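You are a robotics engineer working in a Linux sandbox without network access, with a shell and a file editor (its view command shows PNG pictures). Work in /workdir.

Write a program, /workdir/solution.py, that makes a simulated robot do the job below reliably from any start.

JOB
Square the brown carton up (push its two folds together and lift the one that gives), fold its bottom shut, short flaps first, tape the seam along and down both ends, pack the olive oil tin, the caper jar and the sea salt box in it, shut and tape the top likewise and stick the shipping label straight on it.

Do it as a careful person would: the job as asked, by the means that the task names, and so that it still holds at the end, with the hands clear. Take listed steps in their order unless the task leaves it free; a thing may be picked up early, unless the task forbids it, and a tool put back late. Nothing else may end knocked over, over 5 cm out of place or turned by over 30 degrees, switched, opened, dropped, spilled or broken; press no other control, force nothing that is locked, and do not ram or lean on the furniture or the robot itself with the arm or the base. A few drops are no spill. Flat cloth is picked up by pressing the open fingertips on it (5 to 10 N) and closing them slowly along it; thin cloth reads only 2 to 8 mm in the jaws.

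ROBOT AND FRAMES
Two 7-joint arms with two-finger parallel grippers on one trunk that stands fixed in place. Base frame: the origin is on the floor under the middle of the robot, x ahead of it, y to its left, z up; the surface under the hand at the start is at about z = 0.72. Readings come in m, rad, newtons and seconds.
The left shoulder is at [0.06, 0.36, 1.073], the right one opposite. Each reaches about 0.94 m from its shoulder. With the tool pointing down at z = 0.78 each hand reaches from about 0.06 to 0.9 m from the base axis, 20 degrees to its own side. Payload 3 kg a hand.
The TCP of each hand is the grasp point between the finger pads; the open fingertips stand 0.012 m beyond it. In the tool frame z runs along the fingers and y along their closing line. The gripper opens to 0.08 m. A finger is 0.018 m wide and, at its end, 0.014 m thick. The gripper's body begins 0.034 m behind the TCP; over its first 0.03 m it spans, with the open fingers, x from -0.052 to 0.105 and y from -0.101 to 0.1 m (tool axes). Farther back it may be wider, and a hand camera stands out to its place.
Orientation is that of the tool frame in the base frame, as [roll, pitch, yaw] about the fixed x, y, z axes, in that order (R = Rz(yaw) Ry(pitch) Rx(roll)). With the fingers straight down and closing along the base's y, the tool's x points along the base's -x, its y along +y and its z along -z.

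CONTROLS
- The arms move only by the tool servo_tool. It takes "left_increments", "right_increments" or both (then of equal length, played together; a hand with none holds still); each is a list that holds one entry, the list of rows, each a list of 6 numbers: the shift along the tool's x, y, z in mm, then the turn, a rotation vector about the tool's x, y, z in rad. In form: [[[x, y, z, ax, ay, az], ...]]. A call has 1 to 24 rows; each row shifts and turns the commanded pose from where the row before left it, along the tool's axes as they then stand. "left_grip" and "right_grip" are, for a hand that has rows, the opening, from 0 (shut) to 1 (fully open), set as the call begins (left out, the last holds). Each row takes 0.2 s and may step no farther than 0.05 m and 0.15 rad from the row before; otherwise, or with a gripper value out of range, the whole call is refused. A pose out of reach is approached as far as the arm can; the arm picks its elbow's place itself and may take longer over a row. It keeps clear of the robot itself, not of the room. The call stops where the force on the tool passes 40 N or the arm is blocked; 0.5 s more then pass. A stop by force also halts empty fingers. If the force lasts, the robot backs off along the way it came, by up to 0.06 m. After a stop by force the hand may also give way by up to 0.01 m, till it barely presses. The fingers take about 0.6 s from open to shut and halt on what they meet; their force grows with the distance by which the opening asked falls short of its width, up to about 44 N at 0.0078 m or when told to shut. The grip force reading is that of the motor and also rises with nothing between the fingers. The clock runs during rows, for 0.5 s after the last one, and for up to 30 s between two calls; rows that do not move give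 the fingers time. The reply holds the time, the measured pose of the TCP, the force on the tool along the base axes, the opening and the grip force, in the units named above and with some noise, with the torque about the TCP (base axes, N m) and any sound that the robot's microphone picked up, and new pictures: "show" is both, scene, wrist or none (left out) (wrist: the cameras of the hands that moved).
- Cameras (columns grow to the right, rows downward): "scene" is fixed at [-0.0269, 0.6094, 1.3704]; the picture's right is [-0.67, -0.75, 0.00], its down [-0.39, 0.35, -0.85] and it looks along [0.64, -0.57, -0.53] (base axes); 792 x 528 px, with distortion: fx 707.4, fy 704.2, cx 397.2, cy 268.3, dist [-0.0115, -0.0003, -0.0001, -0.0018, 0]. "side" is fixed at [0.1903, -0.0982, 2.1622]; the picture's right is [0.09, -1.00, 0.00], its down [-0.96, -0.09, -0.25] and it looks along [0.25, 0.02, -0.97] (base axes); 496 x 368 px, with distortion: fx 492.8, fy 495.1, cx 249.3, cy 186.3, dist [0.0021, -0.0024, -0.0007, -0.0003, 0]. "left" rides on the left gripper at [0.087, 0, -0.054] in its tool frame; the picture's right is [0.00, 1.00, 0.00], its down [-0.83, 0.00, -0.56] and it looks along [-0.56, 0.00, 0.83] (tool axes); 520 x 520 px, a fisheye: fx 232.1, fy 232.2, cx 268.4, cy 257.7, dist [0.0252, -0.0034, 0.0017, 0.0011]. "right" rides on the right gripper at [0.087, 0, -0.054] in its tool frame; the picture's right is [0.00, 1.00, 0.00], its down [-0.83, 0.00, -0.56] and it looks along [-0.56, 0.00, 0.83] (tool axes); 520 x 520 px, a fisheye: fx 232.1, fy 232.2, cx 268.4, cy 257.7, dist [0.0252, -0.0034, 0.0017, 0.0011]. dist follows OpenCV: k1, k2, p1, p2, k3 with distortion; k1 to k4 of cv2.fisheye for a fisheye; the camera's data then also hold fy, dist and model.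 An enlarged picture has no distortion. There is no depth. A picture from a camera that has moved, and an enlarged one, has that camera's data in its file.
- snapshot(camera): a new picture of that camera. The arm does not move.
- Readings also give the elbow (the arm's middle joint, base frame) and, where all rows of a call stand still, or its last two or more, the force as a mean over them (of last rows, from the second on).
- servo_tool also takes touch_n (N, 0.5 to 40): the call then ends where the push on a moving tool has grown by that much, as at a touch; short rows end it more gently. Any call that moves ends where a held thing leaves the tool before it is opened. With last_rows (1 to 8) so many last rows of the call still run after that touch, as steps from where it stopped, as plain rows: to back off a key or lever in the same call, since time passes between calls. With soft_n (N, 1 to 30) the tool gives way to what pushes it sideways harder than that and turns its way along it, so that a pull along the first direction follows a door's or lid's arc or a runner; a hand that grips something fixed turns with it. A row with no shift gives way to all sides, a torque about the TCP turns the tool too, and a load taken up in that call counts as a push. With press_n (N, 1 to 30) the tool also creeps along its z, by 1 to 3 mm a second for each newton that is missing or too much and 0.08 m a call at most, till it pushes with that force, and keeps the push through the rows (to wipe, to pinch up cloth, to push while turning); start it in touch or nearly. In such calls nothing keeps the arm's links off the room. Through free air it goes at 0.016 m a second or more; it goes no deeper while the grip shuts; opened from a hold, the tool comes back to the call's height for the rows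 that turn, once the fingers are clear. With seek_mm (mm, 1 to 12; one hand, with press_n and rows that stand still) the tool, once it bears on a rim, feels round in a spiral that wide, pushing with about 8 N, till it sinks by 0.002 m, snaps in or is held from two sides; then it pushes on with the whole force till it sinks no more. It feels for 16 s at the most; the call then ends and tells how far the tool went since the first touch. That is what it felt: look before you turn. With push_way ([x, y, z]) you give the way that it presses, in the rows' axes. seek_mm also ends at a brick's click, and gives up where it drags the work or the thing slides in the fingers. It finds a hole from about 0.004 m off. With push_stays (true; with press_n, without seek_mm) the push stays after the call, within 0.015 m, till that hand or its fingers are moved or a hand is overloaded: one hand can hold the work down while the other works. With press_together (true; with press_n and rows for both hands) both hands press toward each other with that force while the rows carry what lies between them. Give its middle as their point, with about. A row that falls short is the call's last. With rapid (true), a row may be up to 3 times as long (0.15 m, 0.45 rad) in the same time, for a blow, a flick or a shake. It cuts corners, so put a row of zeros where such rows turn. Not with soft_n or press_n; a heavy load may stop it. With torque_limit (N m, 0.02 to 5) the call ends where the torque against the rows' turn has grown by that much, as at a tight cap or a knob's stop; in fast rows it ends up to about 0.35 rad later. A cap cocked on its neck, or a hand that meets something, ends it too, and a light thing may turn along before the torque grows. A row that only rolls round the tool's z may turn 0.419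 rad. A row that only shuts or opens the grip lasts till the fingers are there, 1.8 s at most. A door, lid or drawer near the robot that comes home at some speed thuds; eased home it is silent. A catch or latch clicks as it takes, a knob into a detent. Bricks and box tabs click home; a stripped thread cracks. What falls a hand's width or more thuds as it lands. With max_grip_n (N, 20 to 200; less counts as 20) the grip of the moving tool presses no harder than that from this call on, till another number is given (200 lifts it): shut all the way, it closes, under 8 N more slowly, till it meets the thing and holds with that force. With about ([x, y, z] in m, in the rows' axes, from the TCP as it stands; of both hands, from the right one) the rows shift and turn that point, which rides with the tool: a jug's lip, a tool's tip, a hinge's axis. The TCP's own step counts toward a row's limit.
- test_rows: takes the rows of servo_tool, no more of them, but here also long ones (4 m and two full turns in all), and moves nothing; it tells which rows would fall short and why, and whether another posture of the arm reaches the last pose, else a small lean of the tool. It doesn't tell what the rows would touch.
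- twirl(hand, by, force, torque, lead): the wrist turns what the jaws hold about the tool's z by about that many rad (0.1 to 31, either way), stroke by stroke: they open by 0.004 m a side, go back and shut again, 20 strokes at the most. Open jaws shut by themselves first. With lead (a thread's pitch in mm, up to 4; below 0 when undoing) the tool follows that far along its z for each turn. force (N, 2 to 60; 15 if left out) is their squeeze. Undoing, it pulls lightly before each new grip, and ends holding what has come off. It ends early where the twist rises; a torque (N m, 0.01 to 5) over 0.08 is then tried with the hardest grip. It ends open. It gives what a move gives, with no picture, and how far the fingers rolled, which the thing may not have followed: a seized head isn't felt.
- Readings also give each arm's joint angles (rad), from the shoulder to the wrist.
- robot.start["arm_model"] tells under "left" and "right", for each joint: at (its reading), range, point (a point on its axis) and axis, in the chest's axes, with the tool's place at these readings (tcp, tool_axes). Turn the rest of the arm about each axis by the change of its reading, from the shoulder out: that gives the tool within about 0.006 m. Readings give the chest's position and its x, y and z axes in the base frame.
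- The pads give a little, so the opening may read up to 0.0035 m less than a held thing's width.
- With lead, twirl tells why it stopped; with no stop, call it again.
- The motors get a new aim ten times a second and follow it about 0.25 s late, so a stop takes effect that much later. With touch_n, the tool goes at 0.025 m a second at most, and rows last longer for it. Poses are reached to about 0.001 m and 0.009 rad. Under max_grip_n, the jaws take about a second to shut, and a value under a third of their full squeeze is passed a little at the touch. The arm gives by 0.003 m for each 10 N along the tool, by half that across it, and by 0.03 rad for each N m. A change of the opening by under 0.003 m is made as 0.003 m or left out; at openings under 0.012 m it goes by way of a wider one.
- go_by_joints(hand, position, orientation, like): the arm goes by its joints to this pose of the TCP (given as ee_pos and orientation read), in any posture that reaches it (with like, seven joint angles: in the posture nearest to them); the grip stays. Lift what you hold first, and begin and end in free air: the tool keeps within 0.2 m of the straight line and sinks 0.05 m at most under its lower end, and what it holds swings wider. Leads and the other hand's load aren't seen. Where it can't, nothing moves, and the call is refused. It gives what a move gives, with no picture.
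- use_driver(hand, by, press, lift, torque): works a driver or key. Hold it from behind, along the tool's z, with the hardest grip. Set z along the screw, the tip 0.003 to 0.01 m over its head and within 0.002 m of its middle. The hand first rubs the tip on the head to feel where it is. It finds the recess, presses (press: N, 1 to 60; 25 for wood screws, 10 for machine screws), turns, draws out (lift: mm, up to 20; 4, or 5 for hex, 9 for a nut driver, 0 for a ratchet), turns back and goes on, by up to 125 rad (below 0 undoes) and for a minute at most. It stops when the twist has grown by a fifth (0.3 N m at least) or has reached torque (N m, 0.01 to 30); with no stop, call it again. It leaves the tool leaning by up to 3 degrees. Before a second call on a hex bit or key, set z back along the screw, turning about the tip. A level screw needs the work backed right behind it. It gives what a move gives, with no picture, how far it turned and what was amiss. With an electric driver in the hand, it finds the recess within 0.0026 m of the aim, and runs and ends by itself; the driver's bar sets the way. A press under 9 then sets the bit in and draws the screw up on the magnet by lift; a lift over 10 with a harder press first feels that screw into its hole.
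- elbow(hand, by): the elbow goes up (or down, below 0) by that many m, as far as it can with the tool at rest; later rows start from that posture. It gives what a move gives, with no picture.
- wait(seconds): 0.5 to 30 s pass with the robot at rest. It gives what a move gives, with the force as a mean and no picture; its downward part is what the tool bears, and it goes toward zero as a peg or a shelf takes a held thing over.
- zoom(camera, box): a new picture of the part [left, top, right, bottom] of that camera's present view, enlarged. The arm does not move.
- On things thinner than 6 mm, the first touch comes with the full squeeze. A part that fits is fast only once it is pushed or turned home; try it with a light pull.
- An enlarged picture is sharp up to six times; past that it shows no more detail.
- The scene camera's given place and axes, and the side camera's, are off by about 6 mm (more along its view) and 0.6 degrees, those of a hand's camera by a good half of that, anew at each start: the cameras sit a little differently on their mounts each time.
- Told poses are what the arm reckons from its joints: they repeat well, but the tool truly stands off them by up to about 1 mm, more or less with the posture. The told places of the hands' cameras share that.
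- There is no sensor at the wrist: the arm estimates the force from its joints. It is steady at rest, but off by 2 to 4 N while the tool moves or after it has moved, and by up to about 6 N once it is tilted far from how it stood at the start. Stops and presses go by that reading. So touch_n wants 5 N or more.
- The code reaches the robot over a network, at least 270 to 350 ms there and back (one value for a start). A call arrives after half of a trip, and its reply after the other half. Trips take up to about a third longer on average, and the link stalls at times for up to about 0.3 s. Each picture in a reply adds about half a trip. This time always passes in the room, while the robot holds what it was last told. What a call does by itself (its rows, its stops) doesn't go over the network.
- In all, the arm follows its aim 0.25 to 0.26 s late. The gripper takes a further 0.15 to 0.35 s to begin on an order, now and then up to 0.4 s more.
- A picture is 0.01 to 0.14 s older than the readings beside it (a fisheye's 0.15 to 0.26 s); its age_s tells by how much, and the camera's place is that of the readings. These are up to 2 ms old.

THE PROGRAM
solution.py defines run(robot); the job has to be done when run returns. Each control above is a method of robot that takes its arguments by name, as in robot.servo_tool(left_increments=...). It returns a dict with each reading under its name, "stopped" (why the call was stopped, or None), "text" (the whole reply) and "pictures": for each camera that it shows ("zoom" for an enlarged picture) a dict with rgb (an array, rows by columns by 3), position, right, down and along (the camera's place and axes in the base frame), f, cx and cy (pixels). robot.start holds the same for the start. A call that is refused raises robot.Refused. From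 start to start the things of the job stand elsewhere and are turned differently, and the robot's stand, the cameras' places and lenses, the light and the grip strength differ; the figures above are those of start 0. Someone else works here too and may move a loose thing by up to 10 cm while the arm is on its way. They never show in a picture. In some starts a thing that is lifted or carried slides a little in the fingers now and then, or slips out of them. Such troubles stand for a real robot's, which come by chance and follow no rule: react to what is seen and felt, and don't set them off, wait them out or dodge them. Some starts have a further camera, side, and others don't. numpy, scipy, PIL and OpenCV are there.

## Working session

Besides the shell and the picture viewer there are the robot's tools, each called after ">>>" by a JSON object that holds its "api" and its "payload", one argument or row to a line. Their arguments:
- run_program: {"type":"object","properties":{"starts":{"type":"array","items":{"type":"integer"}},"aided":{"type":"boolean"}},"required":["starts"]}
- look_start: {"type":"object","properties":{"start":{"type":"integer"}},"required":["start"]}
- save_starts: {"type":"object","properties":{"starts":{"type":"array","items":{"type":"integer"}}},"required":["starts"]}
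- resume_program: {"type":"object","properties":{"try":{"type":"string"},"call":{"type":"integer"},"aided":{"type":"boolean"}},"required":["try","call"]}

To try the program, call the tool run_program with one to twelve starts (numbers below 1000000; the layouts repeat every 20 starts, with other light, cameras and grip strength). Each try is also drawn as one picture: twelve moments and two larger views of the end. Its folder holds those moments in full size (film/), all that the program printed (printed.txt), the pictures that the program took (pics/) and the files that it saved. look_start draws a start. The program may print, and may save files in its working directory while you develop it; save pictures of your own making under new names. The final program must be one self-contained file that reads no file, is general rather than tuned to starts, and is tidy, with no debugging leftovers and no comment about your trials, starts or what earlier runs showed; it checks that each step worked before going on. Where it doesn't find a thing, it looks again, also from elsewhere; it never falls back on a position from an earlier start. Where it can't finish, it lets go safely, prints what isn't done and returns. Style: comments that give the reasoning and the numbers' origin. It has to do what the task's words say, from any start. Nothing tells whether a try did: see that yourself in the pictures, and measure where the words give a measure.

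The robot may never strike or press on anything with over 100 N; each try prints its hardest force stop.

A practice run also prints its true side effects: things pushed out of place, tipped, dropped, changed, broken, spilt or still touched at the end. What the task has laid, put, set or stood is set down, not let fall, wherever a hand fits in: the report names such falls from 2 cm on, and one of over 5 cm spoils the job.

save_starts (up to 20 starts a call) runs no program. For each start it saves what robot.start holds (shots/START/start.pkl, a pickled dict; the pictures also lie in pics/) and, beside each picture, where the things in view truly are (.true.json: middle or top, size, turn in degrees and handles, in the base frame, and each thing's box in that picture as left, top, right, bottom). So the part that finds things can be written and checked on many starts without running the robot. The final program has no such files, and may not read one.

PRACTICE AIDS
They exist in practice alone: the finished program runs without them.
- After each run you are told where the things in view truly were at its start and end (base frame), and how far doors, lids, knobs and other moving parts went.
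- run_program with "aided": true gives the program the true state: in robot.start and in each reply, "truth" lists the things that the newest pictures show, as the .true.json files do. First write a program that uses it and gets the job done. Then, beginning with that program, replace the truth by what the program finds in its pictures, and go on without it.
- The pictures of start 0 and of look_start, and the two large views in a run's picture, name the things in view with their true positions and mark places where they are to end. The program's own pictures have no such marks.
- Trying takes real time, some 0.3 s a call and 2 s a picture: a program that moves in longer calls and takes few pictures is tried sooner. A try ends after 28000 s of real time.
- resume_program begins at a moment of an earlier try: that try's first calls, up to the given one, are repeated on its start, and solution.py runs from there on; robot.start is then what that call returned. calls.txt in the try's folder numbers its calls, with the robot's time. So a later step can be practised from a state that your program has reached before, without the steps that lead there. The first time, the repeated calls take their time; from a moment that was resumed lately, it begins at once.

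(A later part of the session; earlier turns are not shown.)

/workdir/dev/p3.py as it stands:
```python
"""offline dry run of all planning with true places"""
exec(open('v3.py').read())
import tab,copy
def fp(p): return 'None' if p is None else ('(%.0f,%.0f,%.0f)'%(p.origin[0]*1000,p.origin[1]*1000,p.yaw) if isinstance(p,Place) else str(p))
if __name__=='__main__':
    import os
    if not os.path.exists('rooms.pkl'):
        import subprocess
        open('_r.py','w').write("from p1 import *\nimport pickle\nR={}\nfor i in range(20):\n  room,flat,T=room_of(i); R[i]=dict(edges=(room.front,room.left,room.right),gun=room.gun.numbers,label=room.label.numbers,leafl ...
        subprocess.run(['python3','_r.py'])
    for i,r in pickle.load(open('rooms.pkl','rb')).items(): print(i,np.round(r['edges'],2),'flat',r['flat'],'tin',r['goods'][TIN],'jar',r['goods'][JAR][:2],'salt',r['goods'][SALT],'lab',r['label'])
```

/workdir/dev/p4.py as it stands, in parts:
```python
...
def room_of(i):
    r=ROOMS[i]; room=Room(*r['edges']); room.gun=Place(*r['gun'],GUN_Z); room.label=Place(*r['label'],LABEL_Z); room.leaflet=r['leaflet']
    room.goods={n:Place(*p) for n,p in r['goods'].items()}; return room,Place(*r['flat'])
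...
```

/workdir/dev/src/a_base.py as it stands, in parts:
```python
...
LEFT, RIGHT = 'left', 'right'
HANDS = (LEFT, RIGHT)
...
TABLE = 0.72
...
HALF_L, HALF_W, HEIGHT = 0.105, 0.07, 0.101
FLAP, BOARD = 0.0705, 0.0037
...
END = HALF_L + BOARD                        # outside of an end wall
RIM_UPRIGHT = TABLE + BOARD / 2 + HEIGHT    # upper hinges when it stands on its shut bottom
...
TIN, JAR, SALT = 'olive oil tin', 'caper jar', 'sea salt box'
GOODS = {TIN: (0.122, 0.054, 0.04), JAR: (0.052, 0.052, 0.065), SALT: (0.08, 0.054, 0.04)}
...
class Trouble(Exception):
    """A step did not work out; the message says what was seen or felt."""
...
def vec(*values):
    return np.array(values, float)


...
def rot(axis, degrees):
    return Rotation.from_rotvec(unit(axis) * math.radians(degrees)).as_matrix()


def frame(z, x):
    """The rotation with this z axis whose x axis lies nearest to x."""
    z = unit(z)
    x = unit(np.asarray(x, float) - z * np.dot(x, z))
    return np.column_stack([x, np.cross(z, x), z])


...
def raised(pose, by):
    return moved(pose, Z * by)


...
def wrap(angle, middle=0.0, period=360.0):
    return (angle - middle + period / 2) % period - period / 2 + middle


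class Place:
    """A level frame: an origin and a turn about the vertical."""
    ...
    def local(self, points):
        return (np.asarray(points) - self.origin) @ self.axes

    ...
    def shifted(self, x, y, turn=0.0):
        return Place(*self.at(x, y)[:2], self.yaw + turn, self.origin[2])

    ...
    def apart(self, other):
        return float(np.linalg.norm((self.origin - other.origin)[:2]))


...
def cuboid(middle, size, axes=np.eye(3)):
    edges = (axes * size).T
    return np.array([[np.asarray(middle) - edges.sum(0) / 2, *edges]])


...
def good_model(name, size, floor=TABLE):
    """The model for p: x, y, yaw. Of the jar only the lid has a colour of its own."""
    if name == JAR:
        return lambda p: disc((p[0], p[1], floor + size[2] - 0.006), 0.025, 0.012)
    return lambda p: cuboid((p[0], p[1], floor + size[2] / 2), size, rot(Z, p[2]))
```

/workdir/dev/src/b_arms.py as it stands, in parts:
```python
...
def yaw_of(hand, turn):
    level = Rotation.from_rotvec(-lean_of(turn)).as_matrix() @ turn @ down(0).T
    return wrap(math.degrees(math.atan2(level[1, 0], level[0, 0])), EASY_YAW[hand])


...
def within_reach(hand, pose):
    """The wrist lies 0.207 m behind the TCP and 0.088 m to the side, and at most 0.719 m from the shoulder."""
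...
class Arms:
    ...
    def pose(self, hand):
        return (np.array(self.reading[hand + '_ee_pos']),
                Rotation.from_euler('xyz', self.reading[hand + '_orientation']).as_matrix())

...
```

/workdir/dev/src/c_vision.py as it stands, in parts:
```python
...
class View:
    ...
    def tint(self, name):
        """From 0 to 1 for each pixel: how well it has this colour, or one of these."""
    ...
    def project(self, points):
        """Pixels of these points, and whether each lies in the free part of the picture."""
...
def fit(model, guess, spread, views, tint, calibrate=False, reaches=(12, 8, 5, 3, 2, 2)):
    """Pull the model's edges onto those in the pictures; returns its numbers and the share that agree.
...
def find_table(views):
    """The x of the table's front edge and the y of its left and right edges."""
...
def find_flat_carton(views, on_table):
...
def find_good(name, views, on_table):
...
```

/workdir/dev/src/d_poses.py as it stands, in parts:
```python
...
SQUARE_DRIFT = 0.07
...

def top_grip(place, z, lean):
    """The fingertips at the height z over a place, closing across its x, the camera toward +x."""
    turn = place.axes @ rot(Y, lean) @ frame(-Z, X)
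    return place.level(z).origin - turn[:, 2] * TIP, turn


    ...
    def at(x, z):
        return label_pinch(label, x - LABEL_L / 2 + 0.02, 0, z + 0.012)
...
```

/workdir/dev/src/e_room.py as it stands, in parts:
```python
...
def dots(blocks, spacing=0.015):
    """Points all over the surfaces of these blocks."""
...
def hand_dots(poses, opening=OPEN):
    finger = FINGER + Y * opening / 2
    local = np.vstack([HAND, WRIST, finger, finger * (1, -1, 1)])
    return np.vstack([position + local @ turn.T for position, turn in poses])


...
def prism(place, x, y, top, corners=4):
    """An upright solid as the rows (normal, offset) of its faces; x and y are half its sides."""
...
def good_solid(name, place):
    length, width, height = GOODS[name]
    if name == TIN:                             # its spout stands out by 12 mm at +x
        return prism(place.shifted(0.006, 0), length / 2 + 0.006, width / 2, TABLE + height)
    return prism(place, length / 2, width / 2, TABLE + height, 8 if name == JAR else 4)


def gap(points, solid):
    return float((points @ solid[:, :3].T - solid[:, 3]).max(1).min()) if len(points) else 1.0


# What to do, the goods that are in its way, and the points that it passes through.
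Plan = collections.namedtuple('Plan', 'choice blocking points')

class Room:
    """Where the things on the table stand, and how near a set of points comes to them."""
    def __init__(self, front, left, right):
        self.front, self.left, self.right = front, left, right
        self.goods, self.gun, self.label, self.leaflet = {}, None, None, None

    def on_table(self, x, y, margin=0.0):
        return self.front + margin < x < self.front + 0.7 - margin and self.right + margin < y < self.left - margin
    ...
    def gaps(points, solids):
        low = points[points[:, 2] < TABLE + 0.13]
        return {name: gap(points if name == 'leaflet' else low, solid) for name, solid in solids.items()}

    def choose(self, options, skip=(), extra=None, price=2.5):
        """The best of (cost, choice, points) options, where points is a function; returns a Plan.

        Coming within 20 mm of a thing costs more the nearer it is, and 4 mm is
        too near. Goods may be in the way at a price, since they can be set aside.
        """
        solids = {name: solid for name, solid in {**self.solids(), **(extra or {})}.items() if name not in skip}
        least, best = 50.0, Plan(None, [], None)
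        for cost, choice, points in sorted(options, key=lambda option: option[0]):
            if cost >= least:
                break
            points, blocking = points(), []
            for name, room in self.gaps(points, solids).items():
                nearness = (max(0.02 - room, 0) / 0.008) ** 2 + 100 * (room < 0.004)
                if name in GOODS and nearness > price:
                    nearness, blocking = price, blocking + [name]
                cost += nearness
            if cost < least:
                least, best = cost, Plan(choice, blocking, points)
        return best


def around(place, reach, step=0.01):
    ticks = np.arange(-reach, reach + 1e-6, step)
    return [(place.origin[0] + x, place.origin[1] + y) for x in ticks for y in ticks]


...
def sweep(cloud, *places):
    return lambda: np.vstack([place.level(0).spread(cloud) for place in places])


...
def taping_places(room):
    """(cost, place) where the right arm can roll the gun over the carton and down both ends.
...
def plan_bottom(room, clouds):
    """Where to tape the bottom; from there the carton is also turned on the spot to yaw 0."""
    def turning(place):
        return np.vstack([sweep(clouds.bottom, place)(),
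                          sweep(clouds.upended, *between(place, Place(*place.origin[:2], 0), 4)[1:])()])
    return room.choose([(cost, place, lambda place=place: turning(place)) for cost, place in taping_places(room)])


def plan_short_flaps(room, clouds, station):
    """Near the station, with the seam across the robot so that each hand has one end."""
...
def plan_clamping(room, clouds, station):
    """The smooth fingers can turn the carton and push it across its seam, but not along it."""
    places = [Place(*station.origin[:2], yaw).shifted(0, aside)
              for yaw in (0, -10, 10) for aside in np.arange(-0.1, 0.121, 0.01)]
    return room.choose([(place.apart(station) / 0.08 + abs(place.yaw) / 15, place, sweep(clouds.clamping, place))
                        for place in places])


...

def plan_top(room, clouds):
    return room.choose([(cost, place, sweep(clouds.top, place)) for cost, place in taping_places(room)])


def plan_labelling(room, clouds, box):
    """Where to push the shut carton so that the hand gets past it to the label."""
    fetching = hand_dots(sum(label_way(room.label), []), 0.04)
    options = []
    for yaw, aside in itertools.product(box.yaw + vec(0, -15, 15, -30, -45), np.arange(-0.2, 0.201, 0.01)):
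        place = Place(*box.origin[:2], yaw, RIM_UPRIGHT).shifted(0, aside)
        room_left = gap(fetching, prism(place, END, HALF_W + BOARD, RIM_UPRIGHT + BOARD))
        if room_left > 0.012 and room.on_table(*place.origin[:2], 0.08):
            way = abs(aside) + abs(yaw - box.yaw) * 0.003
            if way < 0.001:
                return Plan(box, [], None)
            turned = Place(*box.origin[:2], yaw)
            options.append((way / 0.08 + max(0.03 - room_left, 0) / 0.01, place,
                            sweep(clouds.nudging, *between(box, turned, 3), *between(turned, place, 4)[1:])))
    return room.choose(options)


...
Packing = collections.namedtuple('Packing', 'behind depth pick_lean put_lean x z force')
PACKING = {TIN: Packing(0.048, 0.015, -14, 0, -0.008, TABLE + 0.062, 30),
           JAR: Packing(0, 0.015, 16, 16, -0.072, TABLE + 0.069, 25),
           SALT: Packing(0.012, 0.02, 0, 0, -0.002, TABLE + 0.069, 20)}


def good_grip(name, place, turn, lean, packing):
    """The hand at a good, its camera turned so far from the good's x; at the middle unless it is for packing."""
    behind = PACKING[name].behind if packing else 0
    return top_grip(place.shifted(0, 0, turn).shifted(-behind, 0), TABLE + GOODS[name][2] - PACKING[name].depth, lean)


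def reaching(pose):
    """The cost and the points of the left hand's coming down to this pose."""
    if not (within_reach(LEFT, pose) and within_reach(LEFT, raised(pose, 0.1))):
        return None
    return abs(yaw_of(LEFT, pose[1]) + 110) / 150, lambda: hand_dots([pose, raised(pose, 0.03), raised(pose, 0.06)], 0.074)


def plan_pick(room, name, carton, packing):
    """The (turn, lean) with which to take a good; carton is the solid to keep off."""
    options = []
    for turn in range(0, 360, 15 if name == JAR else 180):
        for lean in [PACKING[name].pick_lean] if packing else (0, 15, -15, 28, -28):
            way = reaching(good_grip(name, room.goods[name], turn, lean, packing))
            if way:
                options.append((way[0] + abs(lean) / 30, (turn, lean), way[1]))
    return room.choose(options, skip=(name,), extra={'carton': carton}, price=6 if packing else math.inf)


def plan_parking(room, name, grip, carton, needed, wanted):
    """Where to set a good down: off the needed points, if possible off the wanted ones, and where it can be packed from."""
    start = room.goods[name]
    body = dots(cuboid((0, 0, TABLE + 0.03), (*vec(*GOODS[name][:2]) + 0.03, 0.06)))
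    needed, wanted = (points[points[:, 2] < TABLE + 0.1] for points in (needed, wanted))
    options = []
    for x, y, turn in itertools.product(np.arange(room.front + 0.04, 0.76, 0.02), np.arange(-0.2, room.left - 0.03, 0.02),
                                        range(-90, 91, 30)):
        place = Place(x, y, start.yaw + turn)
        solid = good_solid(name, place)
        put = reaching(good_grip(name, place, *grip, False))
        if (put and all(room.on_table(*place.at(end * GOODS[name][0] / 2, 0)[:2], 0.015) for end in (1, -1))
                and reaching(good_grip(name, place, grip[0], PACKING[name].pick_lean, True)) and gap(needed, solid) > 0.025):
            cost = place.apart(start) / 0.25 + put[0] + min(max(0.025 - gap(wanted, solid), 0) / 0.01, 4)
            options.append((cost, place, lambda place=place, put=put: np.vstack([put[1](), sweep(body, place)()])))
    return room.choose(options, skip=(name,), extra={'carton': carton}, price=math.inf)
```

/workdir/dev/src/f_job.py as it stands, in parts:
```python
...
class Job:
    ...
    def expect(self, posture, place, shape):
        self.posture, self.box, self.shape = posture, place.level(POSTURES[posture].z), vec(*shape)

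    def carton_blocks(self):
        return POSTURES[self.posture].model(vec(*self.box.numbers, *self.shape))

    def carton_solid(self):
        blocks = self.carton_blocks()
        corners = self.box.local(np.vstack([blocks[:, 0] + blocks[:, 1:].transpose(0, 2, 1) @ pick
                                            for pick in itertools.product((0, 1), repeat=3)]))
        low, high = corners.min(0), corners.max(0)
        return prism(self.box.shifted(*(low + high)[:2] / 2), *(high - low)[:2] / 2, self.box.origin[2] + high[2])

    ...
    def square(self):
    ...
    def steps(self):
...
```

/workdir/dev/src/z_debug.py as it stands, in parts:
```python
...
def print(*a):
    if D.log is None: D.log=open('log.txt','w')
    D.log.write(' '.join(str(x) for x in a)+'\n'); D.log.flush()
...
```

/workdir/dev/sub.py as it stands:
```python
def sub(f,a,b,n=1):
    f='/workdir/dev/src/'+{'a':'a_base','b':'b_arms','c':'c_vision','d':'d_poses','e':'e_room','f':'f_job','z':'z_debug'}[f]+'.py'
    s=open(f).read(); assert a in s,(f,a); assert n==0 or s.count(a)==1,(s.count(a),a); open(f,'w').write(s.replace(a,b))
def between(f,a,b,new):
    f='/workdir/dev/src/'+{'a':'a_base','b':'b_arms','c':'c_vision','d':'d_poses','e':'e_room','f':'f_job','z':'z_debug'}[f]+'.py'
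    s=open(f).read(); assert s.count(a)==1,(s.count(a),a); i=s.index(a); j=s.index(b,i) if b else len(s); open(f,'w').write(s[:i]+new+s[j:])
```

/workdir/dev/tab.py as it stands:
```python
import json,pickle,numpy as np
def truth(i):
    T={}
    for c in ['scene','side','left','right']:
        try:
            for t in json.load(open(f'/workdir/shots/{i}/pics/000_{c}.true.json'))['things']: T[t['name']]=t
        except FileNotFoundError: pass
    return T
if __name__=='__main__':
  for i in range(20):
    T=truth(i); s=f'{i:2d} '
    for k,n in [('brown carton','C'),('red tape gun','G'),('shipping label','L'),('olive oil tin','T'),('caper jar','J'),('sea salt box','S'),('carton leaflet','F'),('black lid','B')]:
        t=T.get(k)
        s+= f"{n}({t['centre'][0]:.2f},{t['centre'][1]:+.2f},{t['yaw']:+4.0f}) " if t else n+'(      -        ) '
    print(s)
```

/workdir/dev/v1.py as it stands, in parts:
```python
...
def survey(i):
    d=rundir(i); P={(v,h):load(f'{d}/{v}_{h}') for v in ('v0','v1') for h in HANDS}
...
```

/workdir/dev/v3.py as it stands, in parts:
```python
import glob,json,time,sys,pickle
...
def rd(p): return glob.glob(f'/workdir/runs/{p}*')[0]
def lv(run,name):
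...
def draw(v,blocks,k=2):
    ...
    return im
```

View /tmp/a.jpg

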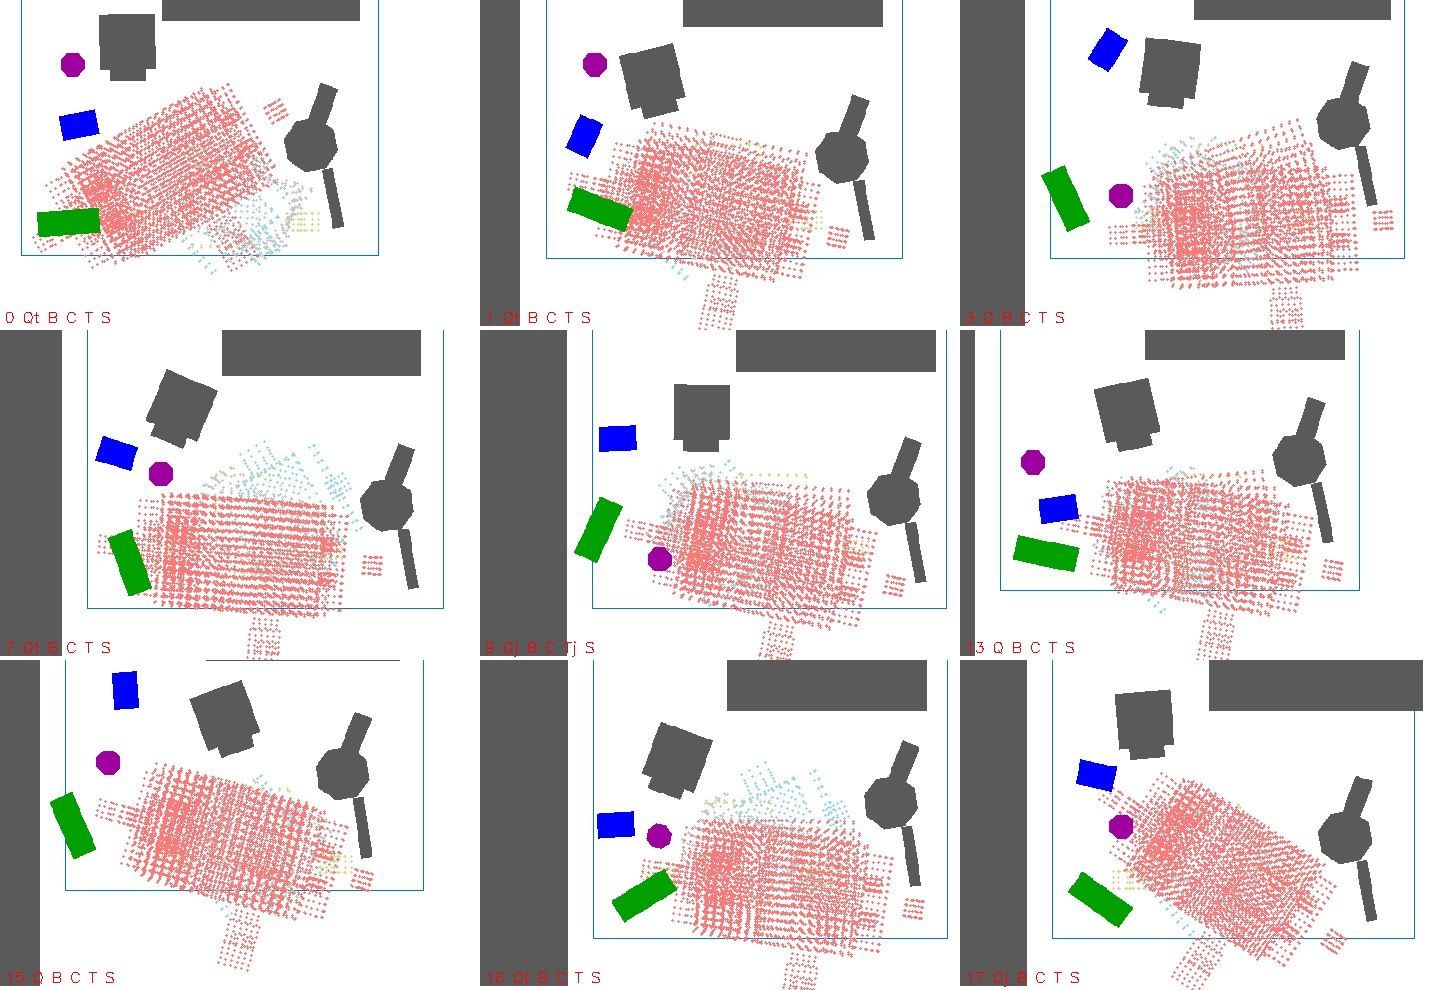

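```bash
cd /workdir/dev; python3 - <<'E'
from sub import *
sub('e',"        self.goods, self.gun, self.label, self.leaflet = {}, None, None, None\n","        self.goods, self.gun, self.label, self.leaflet = {}, None, None, None\n        self.stuck = set()                      # goods for which there is no other place\n")
between('e','    def choose(','def around(','''    def choose(self, options, skip=(), extra=None, dearer=1.0):
        """The best of (cost, choice, points) options, where points is a function; returns a Plan.

        Goods may be in the way at a price, since they can be set aside.
        """
        solids = {name: solid for name, solid in {**self.solids(), **(extra or {})}.items() if name not in skip}
        prices = {name: price * dearer for name, price in PRICES.items() if name not in self.stuck}
        least, best = 50.0, Plan(None, [], None)
        for cost, choice, points in sorted(options, key=lambda option: option[0]):
            if cost >= least:
                break
            points, blocking = points(), []
            for name, room in self.gaps(points, solids).items():
                price = prices.get(name, math.inf) + max(0.004 - room, 0) / 0.01
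                if price < nearness(room):
                    blocking.append(name)
                cost += min(price, nearness(room))
            if cost < least:
                least, best = cost, Plan(choice, blocking, points)
        return best


''')
sub('e','''# What to do, the goods''','''def nearness(room):
    """Coming within 20 mm of a thing costs more the nearer it is, and 4 mm is too near."""
    return (max(0.02 - room, 0) / 0.008) ** 2 + 100 * (room < 0.004)


# What it costs to set a good aside: the larger, the harder it is to find room for it.
PRICES = {JAR: 3, SALT: 5, TIN: 7}

# What to do, the goods''')
sub('e',"price=6 if packing else math.inf)","dearer=2 if packing else math.inf)")
between('e','def plan_parking(',None,'''def plan_parking(room, name, grip, carton, needed, wanted):
    """Where to set a good down: off the needed points, if possible off the wanted ones, and where it can be packed from."""
    start = room.goods[name]
    body = dots(cuboid((0, 0, TABLE + 0.03), (*vec(*GOODS[name][:2]) + 0.02, 0.06)))
    needed, wanted = (points[points[:, 2] < TABLE + 0.09] for points in (needed, wanted))
    options = []
    for x, y, turn in itertools.product(np.arange(room.front + 0.03, 0.8, 0.015), np.arange(room.left - 0.03, -0.2, -0.015),
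                                        range(-90, 91, 22)):
        place = Place(x, y, start.yaw + turn)
        put = reaching(good_grip(name, place, *grip, False))
        if put and any(reaching(good_grip(name, place, half + grip[0], PACKING[name].pick_lean, True)) for half in (0, 180)):
            solid = good_solid(name, place)
            cost = place.apart(start) / 0.25 + put[0] + nearness(gap(needed, solid) - 0.004)
            if cost < 50:
                options.append((cost + min(nearness(gap(wanted, solid)), 3), place,
                                lambda place=place, put=put: np.vstack([put[1](), sweep(body, place)()])))
    return room.choose(options, skip=(name,), extra={'carton': carton}, dearer=math.inf)
''')
E
cat > p5.py <<'E'
exec(open('p4.py').read().split("if __name__")[0])
class Dry(Job):
    def __init__(s,i): s.clouds=CL; s.room,flat=room_of(i); s.expect('lying',flat,[2]); s.log=f'{i:2d} '
    def cleared(s,planner,*a):
        room=s.room; room.stuck=set()
        while True:
            plan=planner(room,*a)
            if plan.choice is None: raise Trouble(planner.__name__)
            for n in plan.blocking:
                if not s.set_aside(n,plan.points): room.stuck.add(n); s.log+=f'[stuck {n[-3:]}]'; break
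            else:
                g=min((v,k) for k,v in room.gaps(plan.points,room.solids()).items() if not(planner is plan_pick and k==a[0])) if plan.points is not None else (1,'')
                s.log+=planner.__name__[5:8]+(fp(plan.choice) if planner in(plan_squaring,plan_labelling) else '')+(f'<{g[1][-4:]}{g[0]*1000:.0f}>' if g[0]<0.01 else '')+' '
                return plan.choice
    def set_aside(s,n,needed):
        grip=plan_pick(s.room,n,s.carton_solid(),False).choice
        spot=grip and plan_parking(s.room,n,grip,s.carton_solid(),needed,s.wanted).choice
        if spot: s.log+=f'[{n[-3:]}>{fp(spot)}]'; s.room.goods[n]=spot
        return spot
    def run(s):
        room=s.room; b=plan_bottom(room,CL); s.station=b.choice
        s.wanted=np.vstack([b.points,plan_top(room,CL).points,plan_short_flaps(room,CL,s.station).points,plan_clamping(room,CL,s.station).points])
        g=s.cleared(plan_squaring,CL,s.box)
        if g.apart(s.box)>.001 or abs(g.yaw-s.box.yaw)>1: s.cleared(plan_sliding,s.box,g)
        s.expect('lying',g.shifted(0,-SQUARE_DRIFT),[59])
        s.expect('upended',s.cleared(plan_short_flaps,CL,s.station),[0]*5)
        s.expect('upended',s.cleared(plan_bottom,CL),[0,90,90,90,90])
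        s.expect('upended',s.cleared(plan_clamping,CL,s.box),[0,90,90,90,90])
        s.expect('on end',s.cleared(plan_on_end,CL,s.box),[0]*4)
        s.expect('upright',s.cleared(plan_top,CL),[0,0,-77,0,-77])
        for n in GOODS:
            if plan_pick(room,n,s.carton_solid(),True).choice is None:
                if not s.set_aside(n,dots(s.carton_blocks())): raise Trouble('no pick '+n)
            s.cleared(plan_pick,n,s.carton_solid(),True); del room.goods[n]
        s.cleared(plan_labelling,CL,s.box)
if __name__=='__main__':
  for i in map(int,sys.argv[1:]):
    d=Dry(i); t=time.time()
    try: d.run()
    except Trouble as e: d.log+='FAIL '+str(e)
    print(d.log,'%.0fs'%(time.time()-t),flush=True)
E
export OMP_NUM_THREADS=1 OPENBLAS_NUM_THREADS=1; python3 p5.py 0 1 2 3 4 5 6 7 8 9 > /tmp/o1 & python3 p5.py 10 11 12 13 14 15 16 17 18 19 > /tmp/o2; wait; cat /tmp/o1 /tmp/o2
```

```text
Traceback (most recent call last):
Traceback (most recent call last):
  File "/workdir/dev/p5.py", line 1, in <module>
    exec(open('p4.py').read().split("if __name__")[0])
    ~~~~^^^^^^^^^^^^^^^^^^^^^^^^^^^^^^^^^^^^^^^^^^^^^^
  File "<string>", line 1
    exec(open('p3.py').read().split("
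                                    ^
SyntaxError: unterminated string literal (detected at line 1)
  File "/workdir/dev/p5.py", line 1, in <module>
    exec(open('p4.py').read().split("if __name__")[0])
    ~~~~^^^^^^^^^^^^^^^^^^^^^^^^^^^^^^^^^^^^^^^^^^^^^^
  File "<string>", line 1
    exec(open('p3.py').read().split("
                                    ^
SyntaxError: unterminated string literal (detected at line 1)
```

```bash
cd /workdir/dev; sed -i '1s/.*/exec(open("p4.py").read().split("\\nif __name__")[0])/' p5.py; export OMP_NUM_THREADS=1 OPENBLAS_NUM_THREADS=1; python3 p5.py 0 1 2 3 4 5 6 7 8 9 > /tmp/o1 & python3 p5.py 10 11 12 13 14 15 16 17 18 19 > /tmp/o2; wait; cat /tmp/o1 /tmp/o2
```

```text
 0 [tin>(530,254,-22)]squ(485,35,29) sli sho bot cla on_ top pic pic pic lab(466,-144,42)  16s
 1 [tin>(389,143,225)]squ(463,-88,-12) sli sho bot cla on_ top pic pic pic lab(542,-280,29)  16s
 2 squ(483,-45,-6) sli sho bot cla on_ top pic pic FAIL no pick sea salt box 2s
 3 squ(406,-222,3) sli sho bot cla on_ top pic pic FAIL no pick sea salt box 6s
 4 squ(476,-33,-17)< tin9> sli sho bot cla on_ top pic pic pic lab(477,-191,39)  14s
 5 squ(472,-112,-12) sli sho bot cla on_ top pic<lids7> pic pic<eder7> lab(514,-254,28)  2s
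 6 [jar>(605,200,-2)]squ(490,11,-12)< tin10> sli sho bot cla on_ top pic pic pic lab(493,-193,29)  16s
 7 squ(422,-172,-17) sli sho bot cla on_ top pic pic pic lab(505,-293,30)  7s
 8 squ(419,-65,-32) sli sho bot cla on_ top [jar>(499,122,-92)]pic<lids6> pic FAIL no pick sea salt box 17s
 9 [jar>(375,13,-92)]squ(425,-210,-12) sli sho bot cla on_ top FAIL no pick olive oil tin 14s
10 squ(398,-9,-19)< tin8> sli sho bot cla on_ top [tin>(319,204,-119)]pic pic pic lab(407,-207,10)  16s
11 squ(418,-168,-15)< tin10> sli sho bot cla on_ top pic pic pic lab(505,-293,30)  13s
12 squ(407,-154,-27)<ndle7> sli sho bot cla on_ top pic<abel7> pic pic<lids8> lab(465,-191,40)  8s
13 squ(448,-118,-10) sli sho bot cla on_ top pic pic [box>(520,122,-106)]pic lab(538,-268,30)  12s
14 squ(443,-116,-24)< tin10> sli sho bot cla on_ top< jar10> [tin>(355,149,-114)]pic FAIL no pick caper jar 17s
15 squ(521,-103,-15) sli sho bot cla on_ top pic pic [box>(779,85,68)]pic lab(484,-26,5)  4s
16 squ(433,-262,-8) sli sho bot cla on_ top pic pic pic lab(519,-328,25)  9s
17 squ(490,-203,-33)< jar8> sho bot cla on_ top pic pic pic lab(517,-292,26)  7s
18 squ(403,-111,-14)< tin7> sli sho bot cla on_ top [jar>(518,162,-25)]pic pic FAIL no pick sea salt box 15s
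19 [tin>(713,25,167)]squ(457,-83,2) sli sho bot cla on_ top pic< jar4> pic pic lab(533,-274,23)  14s
```

```bash
cd /workdir/dev; cat > p6.py <<'E'
exec(open("p4.py").read().split("\nif __name__")[0])
for i in range(20):
    room,flat=room_of(i); S=room.solids()
    for n in GOODS:
        o=[]
        for turn in range(0,360,15 if n==JAR else 180):
          for lean,pk in [(PACKING[n].pick_lean,True)]+[(l,False) for l in (0,15,-15,28,-28)]:
            w=reaching(good_grip(n,room.goods[n],turn,lean,pk))
            if w:
                g=room.gaps(w[1](),{k:v for k,v in S.items() if k not in GOODS}); k=min(g,key=g.get); o.append((pk,round(g[k]*1000),k,turn,lean))
        a=max([x for x in o if x[0]],default=None); b=max([x for x in o if not x[0]],default=None)
        if not a or a[1]<10: print(i,n,room.goods[n].numbers,a and a[1:],b and b[1:])
E
python3 p6.py; python3 - <<'E'
import sys; sys.path.insert(0,'/workdir/dev')
import tab
t=tab.truth(3)
for k,v in t.items():
    if 'carton' not in k: print(k,v.get('centre'),v.get('size'),v.get('yaw'))
E
```

```text
2 sea salt box [  0.83   0.19 -20.58] (-9, 'feeder', 0, 0) (-17, 'feeder', 180, 15)
3 sea salt box [  0.79   0.01 -32.35] None (-8, 'feeder', 180, 15)
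5 sea salt box [ 0.75  0.09 81.64] (7, 'feeder', 0, 0) (36, 'feeder', 0, 15)
8 sea salt box [ 0.61  0.11 12.16] (-9, 'feeder', 180, 0) (-3, 'feeder', 180, 28)
12 sea salt box [ 0.41  0.24 18.01] (8, 'lids', 0, 0) (5, 'lids', 180, 28)
15 sea salt box [0.83 0.06 3.73] None (28, 'feeder', 180, 28)
18 sea salt box [ 0.62  0.09 17.41] (-9, 'feeder', 180, 0) (-9, 'feeder', 180, 28)
olive oil tin [0.469, 0.108, 0.74] [0.133, 0.054, 0.04] 25.0
caper jar [0.479, -0.016, 0.753] [0.052, 0.052, 0.065] 133.0
sea salt box [0.794, 0.011, 0.74] [0.08, 0.054, 0.04] -42.0
shipping label [0.729, -0.117, 0.795] [0.076, 0.114, 0.0] -98.0
yellow stopper [0.683, 0.215, 0.733] [0.023, 0.023, 0.026] -90.0
oil cruet [0.683, 0.29, 0.767] [0.044, 0.044, 0.095] -90.0
blue lid [0.598, 0.215, 0.732] [0.044, 0.044, 0.025] -90.0
```

```bash
cd /workdir/dev; python3 - <<'E'
from sub import *
sub('d','''def top_grip(place, z, lean):
    """The fingertips at the height z over a place, closing across its x, the camera toward +x."""
    turn = place.axes @ rot(Y, lean) @ frame(-Z, X)''','''def top_grip(place, z, lean, roll=0):
    """The fingertips at the height z over a place, closing across its x, the camera toward +x."""
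    turn = place.axes @ rot(X, roll) @ rot(Y, lean) @ frame(-Z, X)''')
sub('e',"def choose(self, options, skip=(), extra=None, dearer=1.0):","def choose(self, options, skip=(), extra=None, dearer=1.0, later=None):")
sub('e',"""        Goods may be in the way at a price, since they can be set aside.
""","""        Goods may be in the way at a price, since they can be set aside. later
        tells what a choice will cost in later steps.
""")
sub('e',"""            if cost < least:
                least, best""","""            if cost < least and later:
                cost += later(choice)
            if cost < least:
                least, best""")
between('e','def plan_top(','def plan_labelling(','''def plan_top(room, clouds):
    """Where to pack the carton and tape its top; its splayed flaps should leave room to take the goods."""
    return room.choose([(cost, place, sweep(clouds.top, place)) for cost, place in taping_places(room)],
                       later=lambda box: sum(min(PRICES[name], crowding(room, name, place, box))
                                             for name, place in room.goods.items()))


''')
between('e','def good_grip(',None,'''def good_grip(name, place, turn, lean, roll, packing):
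    """The hand at a good, its camera turned so far from the good's x; at the middle unless it is for packing.

    A roll lifts one end of the hand's body over a neighbour; the good tips with the jaws as they shut.
    """
    behind = PACKING[name].behind if packing else 0
    return top_grip(place.shifted(0, 0, turn).shifted(-behind, 0), TABLE + GOODS[name][2] - PACKING[name].depth, lean, roll)


def reaching(pose):
    """The cost and the points of the left hand's coming down to this pose."""
    if not (within_reach(LEFT, pose) and within_reach(LEFT, raised(pose, 0.1))):
        return None
    return abs(yaw_of(LEFT, pose[1]) + 110) / 150, lambda: hand_dots([pose, raised(pose, 0.03), raised(pose, 0.06)], 0.074)


def grips(name, place, packing):
    """Options for taking a good; their choice is (turn, lean, roll)."""
    for grip in itertools.product(range(0, 360, 15 if name == JAR else 180),
                                  [PACKING[name].pick_lean] if packing else (0, 15, -15, 28, -28),
                                  (0, 8, -8, 15, -15) if name == SALT else (0,)):
        way = reaching(good_grip(name, place, *grip, packing))
        if way:
            yield way[0] + abs(grip[1]) / 30 + abs(grip[2]) / 8, grip, way[1]


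def plan_pick(room, name, carton, packing):
    """How to take a good; carton is the solid to keep off."""
    return room.choose(grips(name, room.goods[name], packing), skip=(name,), extra={'carton': carton},
                       dearer=2 if packing else math.inf)


def open_carton(box):
    """With its long flaps splayed."""
    return prism(box, END, HALF_W + BOARD + FLAP, RIM_UPRIGHT + 0.025)


def crowding(room, name, place, box):
    """What it costs to pack a good from that place into the carton there, the other goods left out."""
    return room.choose(grips(name, place, True), skip=GOODS, extra={'carton': open_carton(box)}).cost


def plan_parking(room, name, grip, carton, needed, wanted, box):
    """Where to set a good down: off the needed points, if possible off the wanted ones, and handy for packing at box."""
    start = room.goods[name]
    body = dots(cuboid((0, 0, TABLE + 0.03), (*vec(*GOODS[name][:2]) + 0.02, 0.06)))
    needed, wanted = (points[points[:, 2] < TABLE + 0.09] for points in (needed, wanted))
    options = []
    for x, y, turn in itertools.product(np.arange(room.front + 0.03, 0.8, 0.015), np.arange(room.left - 0.03, -0.2, -0.015),
                                        range(-90, 91, 45 if name == JAR else 22)):
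        place = Place(x, y, start.yaw + turn)
        solid, put = good_solid(name, place), reaching(good_grip(name, place, *grip[:2], 0, False))
        cost = put and place.apart(start) / 0.25 + put[0] + nearness(gap(needed, solid) - 0.004)
        if put and cost < 50:
            options.append((cost + min(nearness(gap(wanted, solid)), 3), place,
                            lambda place=place, put=put: np.vstack([put[1](), sweep(body, place)()])))
    return room.choose(options, skip=(name,), extra={'carton': carton}, dearer=math.inf,
                       later=lambda place: crowding(room, name, place, box))
''')
sub('e',"Plan = collections.namedtuple('Plan', 'choice blocking points')","Plan = collections.namedtuple('Plan', 'choice blocking points cost')")
sub('e',"and the points that it passes through.","the points that it passes through, and its cost.")
sub('e',"least, best = 50.0, Plan(None, [], None)","best = Plan(None, [], None, 50.0)")
sub('e',"if cost >= least:","if cost >= best.cost:")
sub('e',"if cost < least and later:","if cost < best.cost and later:")
sub('e',"""            if cost < least:
                least, best = cost, Plan(choice, blocking, points)""","""            if cost < best.cost:
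                best = Plan(choice, blocking, points, cost)""")
sub('e',"return Plan(box, [], None)","return Plan(box, [], None, 0)")
sub('e',"SALT: Packing(0.012, 0.02, 0, 0, -0.002, TABLE + 0.069, 20)}","SALT: Packing(0.012, 0.017, 0, 0, -0.002, TABLE + 0.072, 20)}")
E
python3 - <<'E'
s=open('/workdir/dev/p5.py').read()
s=s.replace("needed,s.wanted).choice","needed,s.wanted,s.top).choice").replace("s.wanted=np.vstack([b.points,plan_top(room,CL).points,","t=plan_top(room,CL); s.top=t.choice; s.wanted=np.vstack([b.points,t.points,")
s=s.replace("""        s.expect('upright',s.cleared(plan_top,CL),[0,0,-77,0,-77])
""","""        s.top=s.cleared(plan_top,CL)
        for n in GOODS:
            if crowding(room,n,room.goods[n],s.top)>8 and not s.set_aside(n,sweep(CL.top,s.top)()): s.log+='(later '+n[-3:]+')'
        s.expect('upright',s.top,[0,0,-77,0,-77]); s.carton_solid=lambda:open_carton(s.top)
""").replace("if planner in(plan_squaring,plan_labelling) else '')","if planner in(plan_squaring,plan_labelling,plan_pick) else '')")
open('/workdir/dev/p5.py','w').write(s)
E
export OMP_NUM_THREADS=1 OPENBLAS_NUM_THREADS=1; python3 p5.py 0 1 2 3 4 5 6 7 8 9 > /tmp/o1 & python3 p5.py 10 11 12 13 14 15 16 17 18 19 > /tmp/o2; wait; cat /tmp/o1 /tmp/o2 | sed 's/sli sho bot cla on_ top/../; s/, /,/g'
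```

```text
 0 [tin>(530,254,-22)]squ(485,35,29) .. pic(180,-14,0) pic(30,16,0) pic(180,0,0) lab(466,-144,42)  15s
 1 [tin>(389,143,225)]squ(463,-88,-12) .. pic(0,-14,0) pic(75,16,0) pic(180,0,0) lab(542,-280,29)  17s
 2 squ(483,-45,-6) .. [box>(795,243,65)]pic(0,-14,0) pic(30,16,0) pic(0,0,0) lab(504,-207,34)  7s
 3 squ(406,-222,3) .. [box>(764,46,-100)]pic(180,-14,0) pic(75,16,0) pic(180,0,0) lab(499,-329,28)  15s
 4 squ(476,-33,-17)< tin9> .. pic(0,-14,0) pic(75,16,0) pic(180,0,0) lab(477,-191,39)  18s
 5 squ(472,-112,-12) .. pic(180,-14,0) pic(30,16,0) pic(0,0,0) lab(536,-267,41)  6s
 6 [jar>(605,200,0)]squ(490,11,-12)< tin10> .. pic(180,-14,0) pic(75,16,0) pic(0,0,0) lab(493,-193,29)  16s
 7 squ(422,-172,-17) .. pic(180,-14,0) pic(120,16,0) pic(180,0,0) lab(505,-293,30)  12s
 8 squ(419,-65,-32) ..<abel6> pic(0,-14,0) pic(165,16,0) pic(0,0,-15) lab(473,-179,48)  14s
 9 [jar>(375,13,-90)]squ(425,-210,-12) .. pic(180,-14,0) pic(180,16,0) pic(180,0,0) lab(479,-329,13)  17s
10 squ(398,-9,-19)< tin8> .. pic(180,-14,0) pic(165,16,0) pic(180,0,0) lab(410,-206,8)  8s
11 squ(418,-168,-15)< tin10> .. pic(0,-14,0) pic(75,16,0) pic(0,0,0) lab(505,-293,30)  15s
12 squ(407,-154,-27)<ndle7> ..<eder6> pic(0,-14,0) pic(75,16,0) pic(0,0,0)<lids8> lab(510,-192,34)  9s
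13 squ(448,-118,-10) .. pic(180,-14,0) pic(165,16,0) pic(180,0,0) lab(475,-258,17)  9s
14 squ(443,-116,-24)< tin10> ..<eder6> [jar>(295,-31,0)]pic(180,-14,0) pic(75,16,0) pic(180,0,0) lab(502,-231,20)  18s
15 squ(521,-103,-15) .. [box>(629,10,68)]pic(180,-14,0) pic(75,16,0) pic(0,0,0) lab(484,-26,5)  5s
16 squ(433,-262,-8) .. pic(0,-14,0) pic(165,16,0) pic(180,0,0) lab(519,-328,25)  12s
17 squ(490,-203,-33)< jar8> sho bot cla on_ top pic(180,-14,0) pic(75,16,0) pic(180,0,0) lab(503,-282,31)  14s
18 squ(403,-111,-14)< tin7> ..<eder6> pic(0,-14,0) pic(105,16,0) pic(180,0,15)<eder8> lab(489,-225,36)  13s
19 [tin>(713,25,167)]squ(457,-83,2) .. pic(180,-14,0)< jar4> pic(30,16,0) pic(0,0,0) lab(533,-274,23)  15s
```

```bash
cd /workdir/dev; ls ../runs/065_start0 ../runs/065_start1 | grep l.png | tr '\n' ' '; cat > t3.py <<'E'
exec(open('v3.py').read())
ims=[]
for run,n in [('065_start0','v012l'),('065_start0','v014l'),('065_start1','v012l'),('065_start1','v014l')]:
    fs=sorted(glob.glob(rd(run)+'/v*l.png')); n=fs[2+len(ims)%2][-9:-4]
    v=lv(run,n); t=v.truth[TIN]; true=Place(*t['centre'][:2],t['yaw']).shifted(-.0055,0)
    p=find_good(TIN,[v],lambda x,y:True); print(n,true.local(p.origin)*1000,p.yaw-true.yaw)
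    im=draw(v,good_model(TIN,GOODS[TIN])(true.numbers),3); u=v.project(true.at(0,0,.03))[0]*3; x,y=int(u[0]),int(u[1]); 
    t=cv2.resize(v.tint(TIN),None,fx=3,fy=3)[...,None]*np.ones(3)*255
    ims.append(np.vstack([cv2.resize(np.pad(a,((300,300),(300,300),(0,0)))[y:y+600,x:x+600].astype(np.uint8),(360,360)) for a in (im,t)]))
cv2.imwrite('/tmp/a.jpg',np.hstack(ims))
E
python3 t3.py
```

```text
v003l.png v007l.png v013l.png v015l.png v003l.png v007l.png v013l.png v015l.png v013l [ 0.8  -7.43  0.  ] -0.260760951617371
v015l [4.28 0.79 0.  ] 0.13637268697733873
v013l [ 1.89 -6.66  0.  ] 359.88379671861105
v015l [ 6.25 -1.15  0.  ] 360.27635999459073
```

View /tmp/a.jpg

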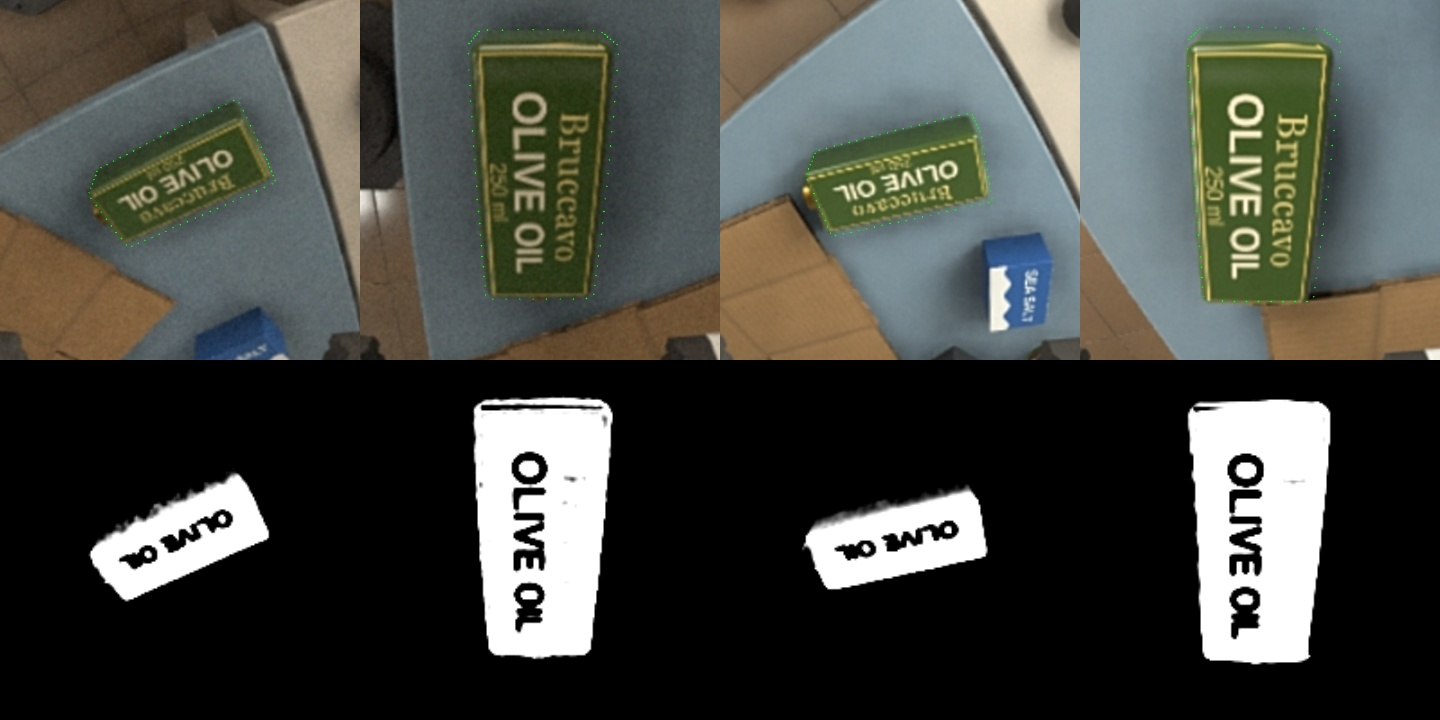

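```bash
cd /workdir/dev; cat > t4.py <<'E'
import v1
exec(open('v3.py').read())
data=[]
for i in range(20):
    V,eye,T=v1.survey(i); v0=[V['v0',h] for h in HANDS]; on=Room(*find_table(v0)).on_table
    c=find_flat_carton(v0[:1],on) or find_flat_carton(v0[1:],on); fit(lying_carton,vec(*c.numbers,2),(0.02,0.02,5,0.1),list(V.values()),'card',True)
    data.append(('wide',v0[0],T,on))
for run,ns in (('065_start0','v013l v015l'),('065_start1','v013l v015l'),('062','v183l v185l v206l v208l v228l v230l')):
    for n in ns.split(): v=lv(run,n); data.append(('near',v,v.truth,lambda x,y:y<.3))
old=good_model
for name in (TIN,SALT):
  for th,sh in ((.04,0),(.004,0),(.004,.002),(.012,.001)):
    good_model=lambda n,size,floor=TABLE:(lambda p:cuboid((p[0],p[1],floor+size[2]-th/2),(size[0]-sh/2,size[1]-sh,th),rot(Z,p[2])))
    E={'wide':[],'near':[]}
    for k,v,T,on in data:
        if name not in T or T[name]['centre'][2]>.742: continue
        t=T[name]; true=Place(*t['centre'][:2],t['yaw']).shifted(-.0055*(name==TIN),0)
        if not v.project(true.at(0,0,.04))[1]: continue
        p=find_good(name,[v],on); E[k].append([*true.local(p.origin)[:2]*1000,wrap(p.yaw-true.yaw,period=180)] if p else [np.nan]*3)
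    print(name[-3:],th,sh,*[f'{k} n{len(e)} none{np.isnan(e)[:,0].sum()} rms{np.sqrt(np.nanmean(np.square(e),0))} max{np.nanmax(np.abs(e),0)}' for k,e in E.items()])
E
python3 t4.py
```

```text
tin 0.04 0 wide n20 none0 rms[3.42 5.1  2.55] max[ 8.6  11.7   7.39] near n6 none0 rms[3.35 4.21 0.32] max[6.25 7.43 0.68]
tin 0.004 0 wide n20 none0 rms[4.09 3.68 1.38] max[8.6  7.65 3.54] near n6 none0 rms[3.75 4.18 0.77] max[8.66 7.44 1.68]
tin 0.004 0.002 wide n20 none0 rms[3.86 3.18 1.47] max[8.08 6.57 4.5 ] near n6 none0 rms[3.83 3.6  0.23] max[8.9  6.43 0.34]
tin 0.012 0.001 wide n20 none0 rms[3.85 3.92 1.2 ] max[7.99 7.2  3.46] near n6 none0 rms[3.26 3.9  0.38] max[6.4  6.95 0.85]
box 0.04 0 wide n20 none0 rms[2.43 3.02 2.46] max[6.17 7.07 9.65] near n6 none0 rms[0.85 0.62 0.65] max[1.55 1.02 0.84]
box 0.004 0 wide n20 none0 rms[9.63 5.06 2.11] max[21.41 17.13  8.08] near n6 none0 rms[14.54 13.22  0.9 ] max[28.6  32.29  1.56]
box 0.004 0.002 wide n20 none0 rms[9.77 7.67 2.29] max[21.51 21.04  7.77] near n6 none0 rms[ 8.82 13.61  0.64] max[21.38 33.31  1.34]
box 0.012 0.001 wide n20 none0 rms[7.91 4.17 1.77] max[17.43 15.1   6.28] near n6 none0 rms[11.55 10.59  0.64] max[22.81 25.9   1.29]
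```

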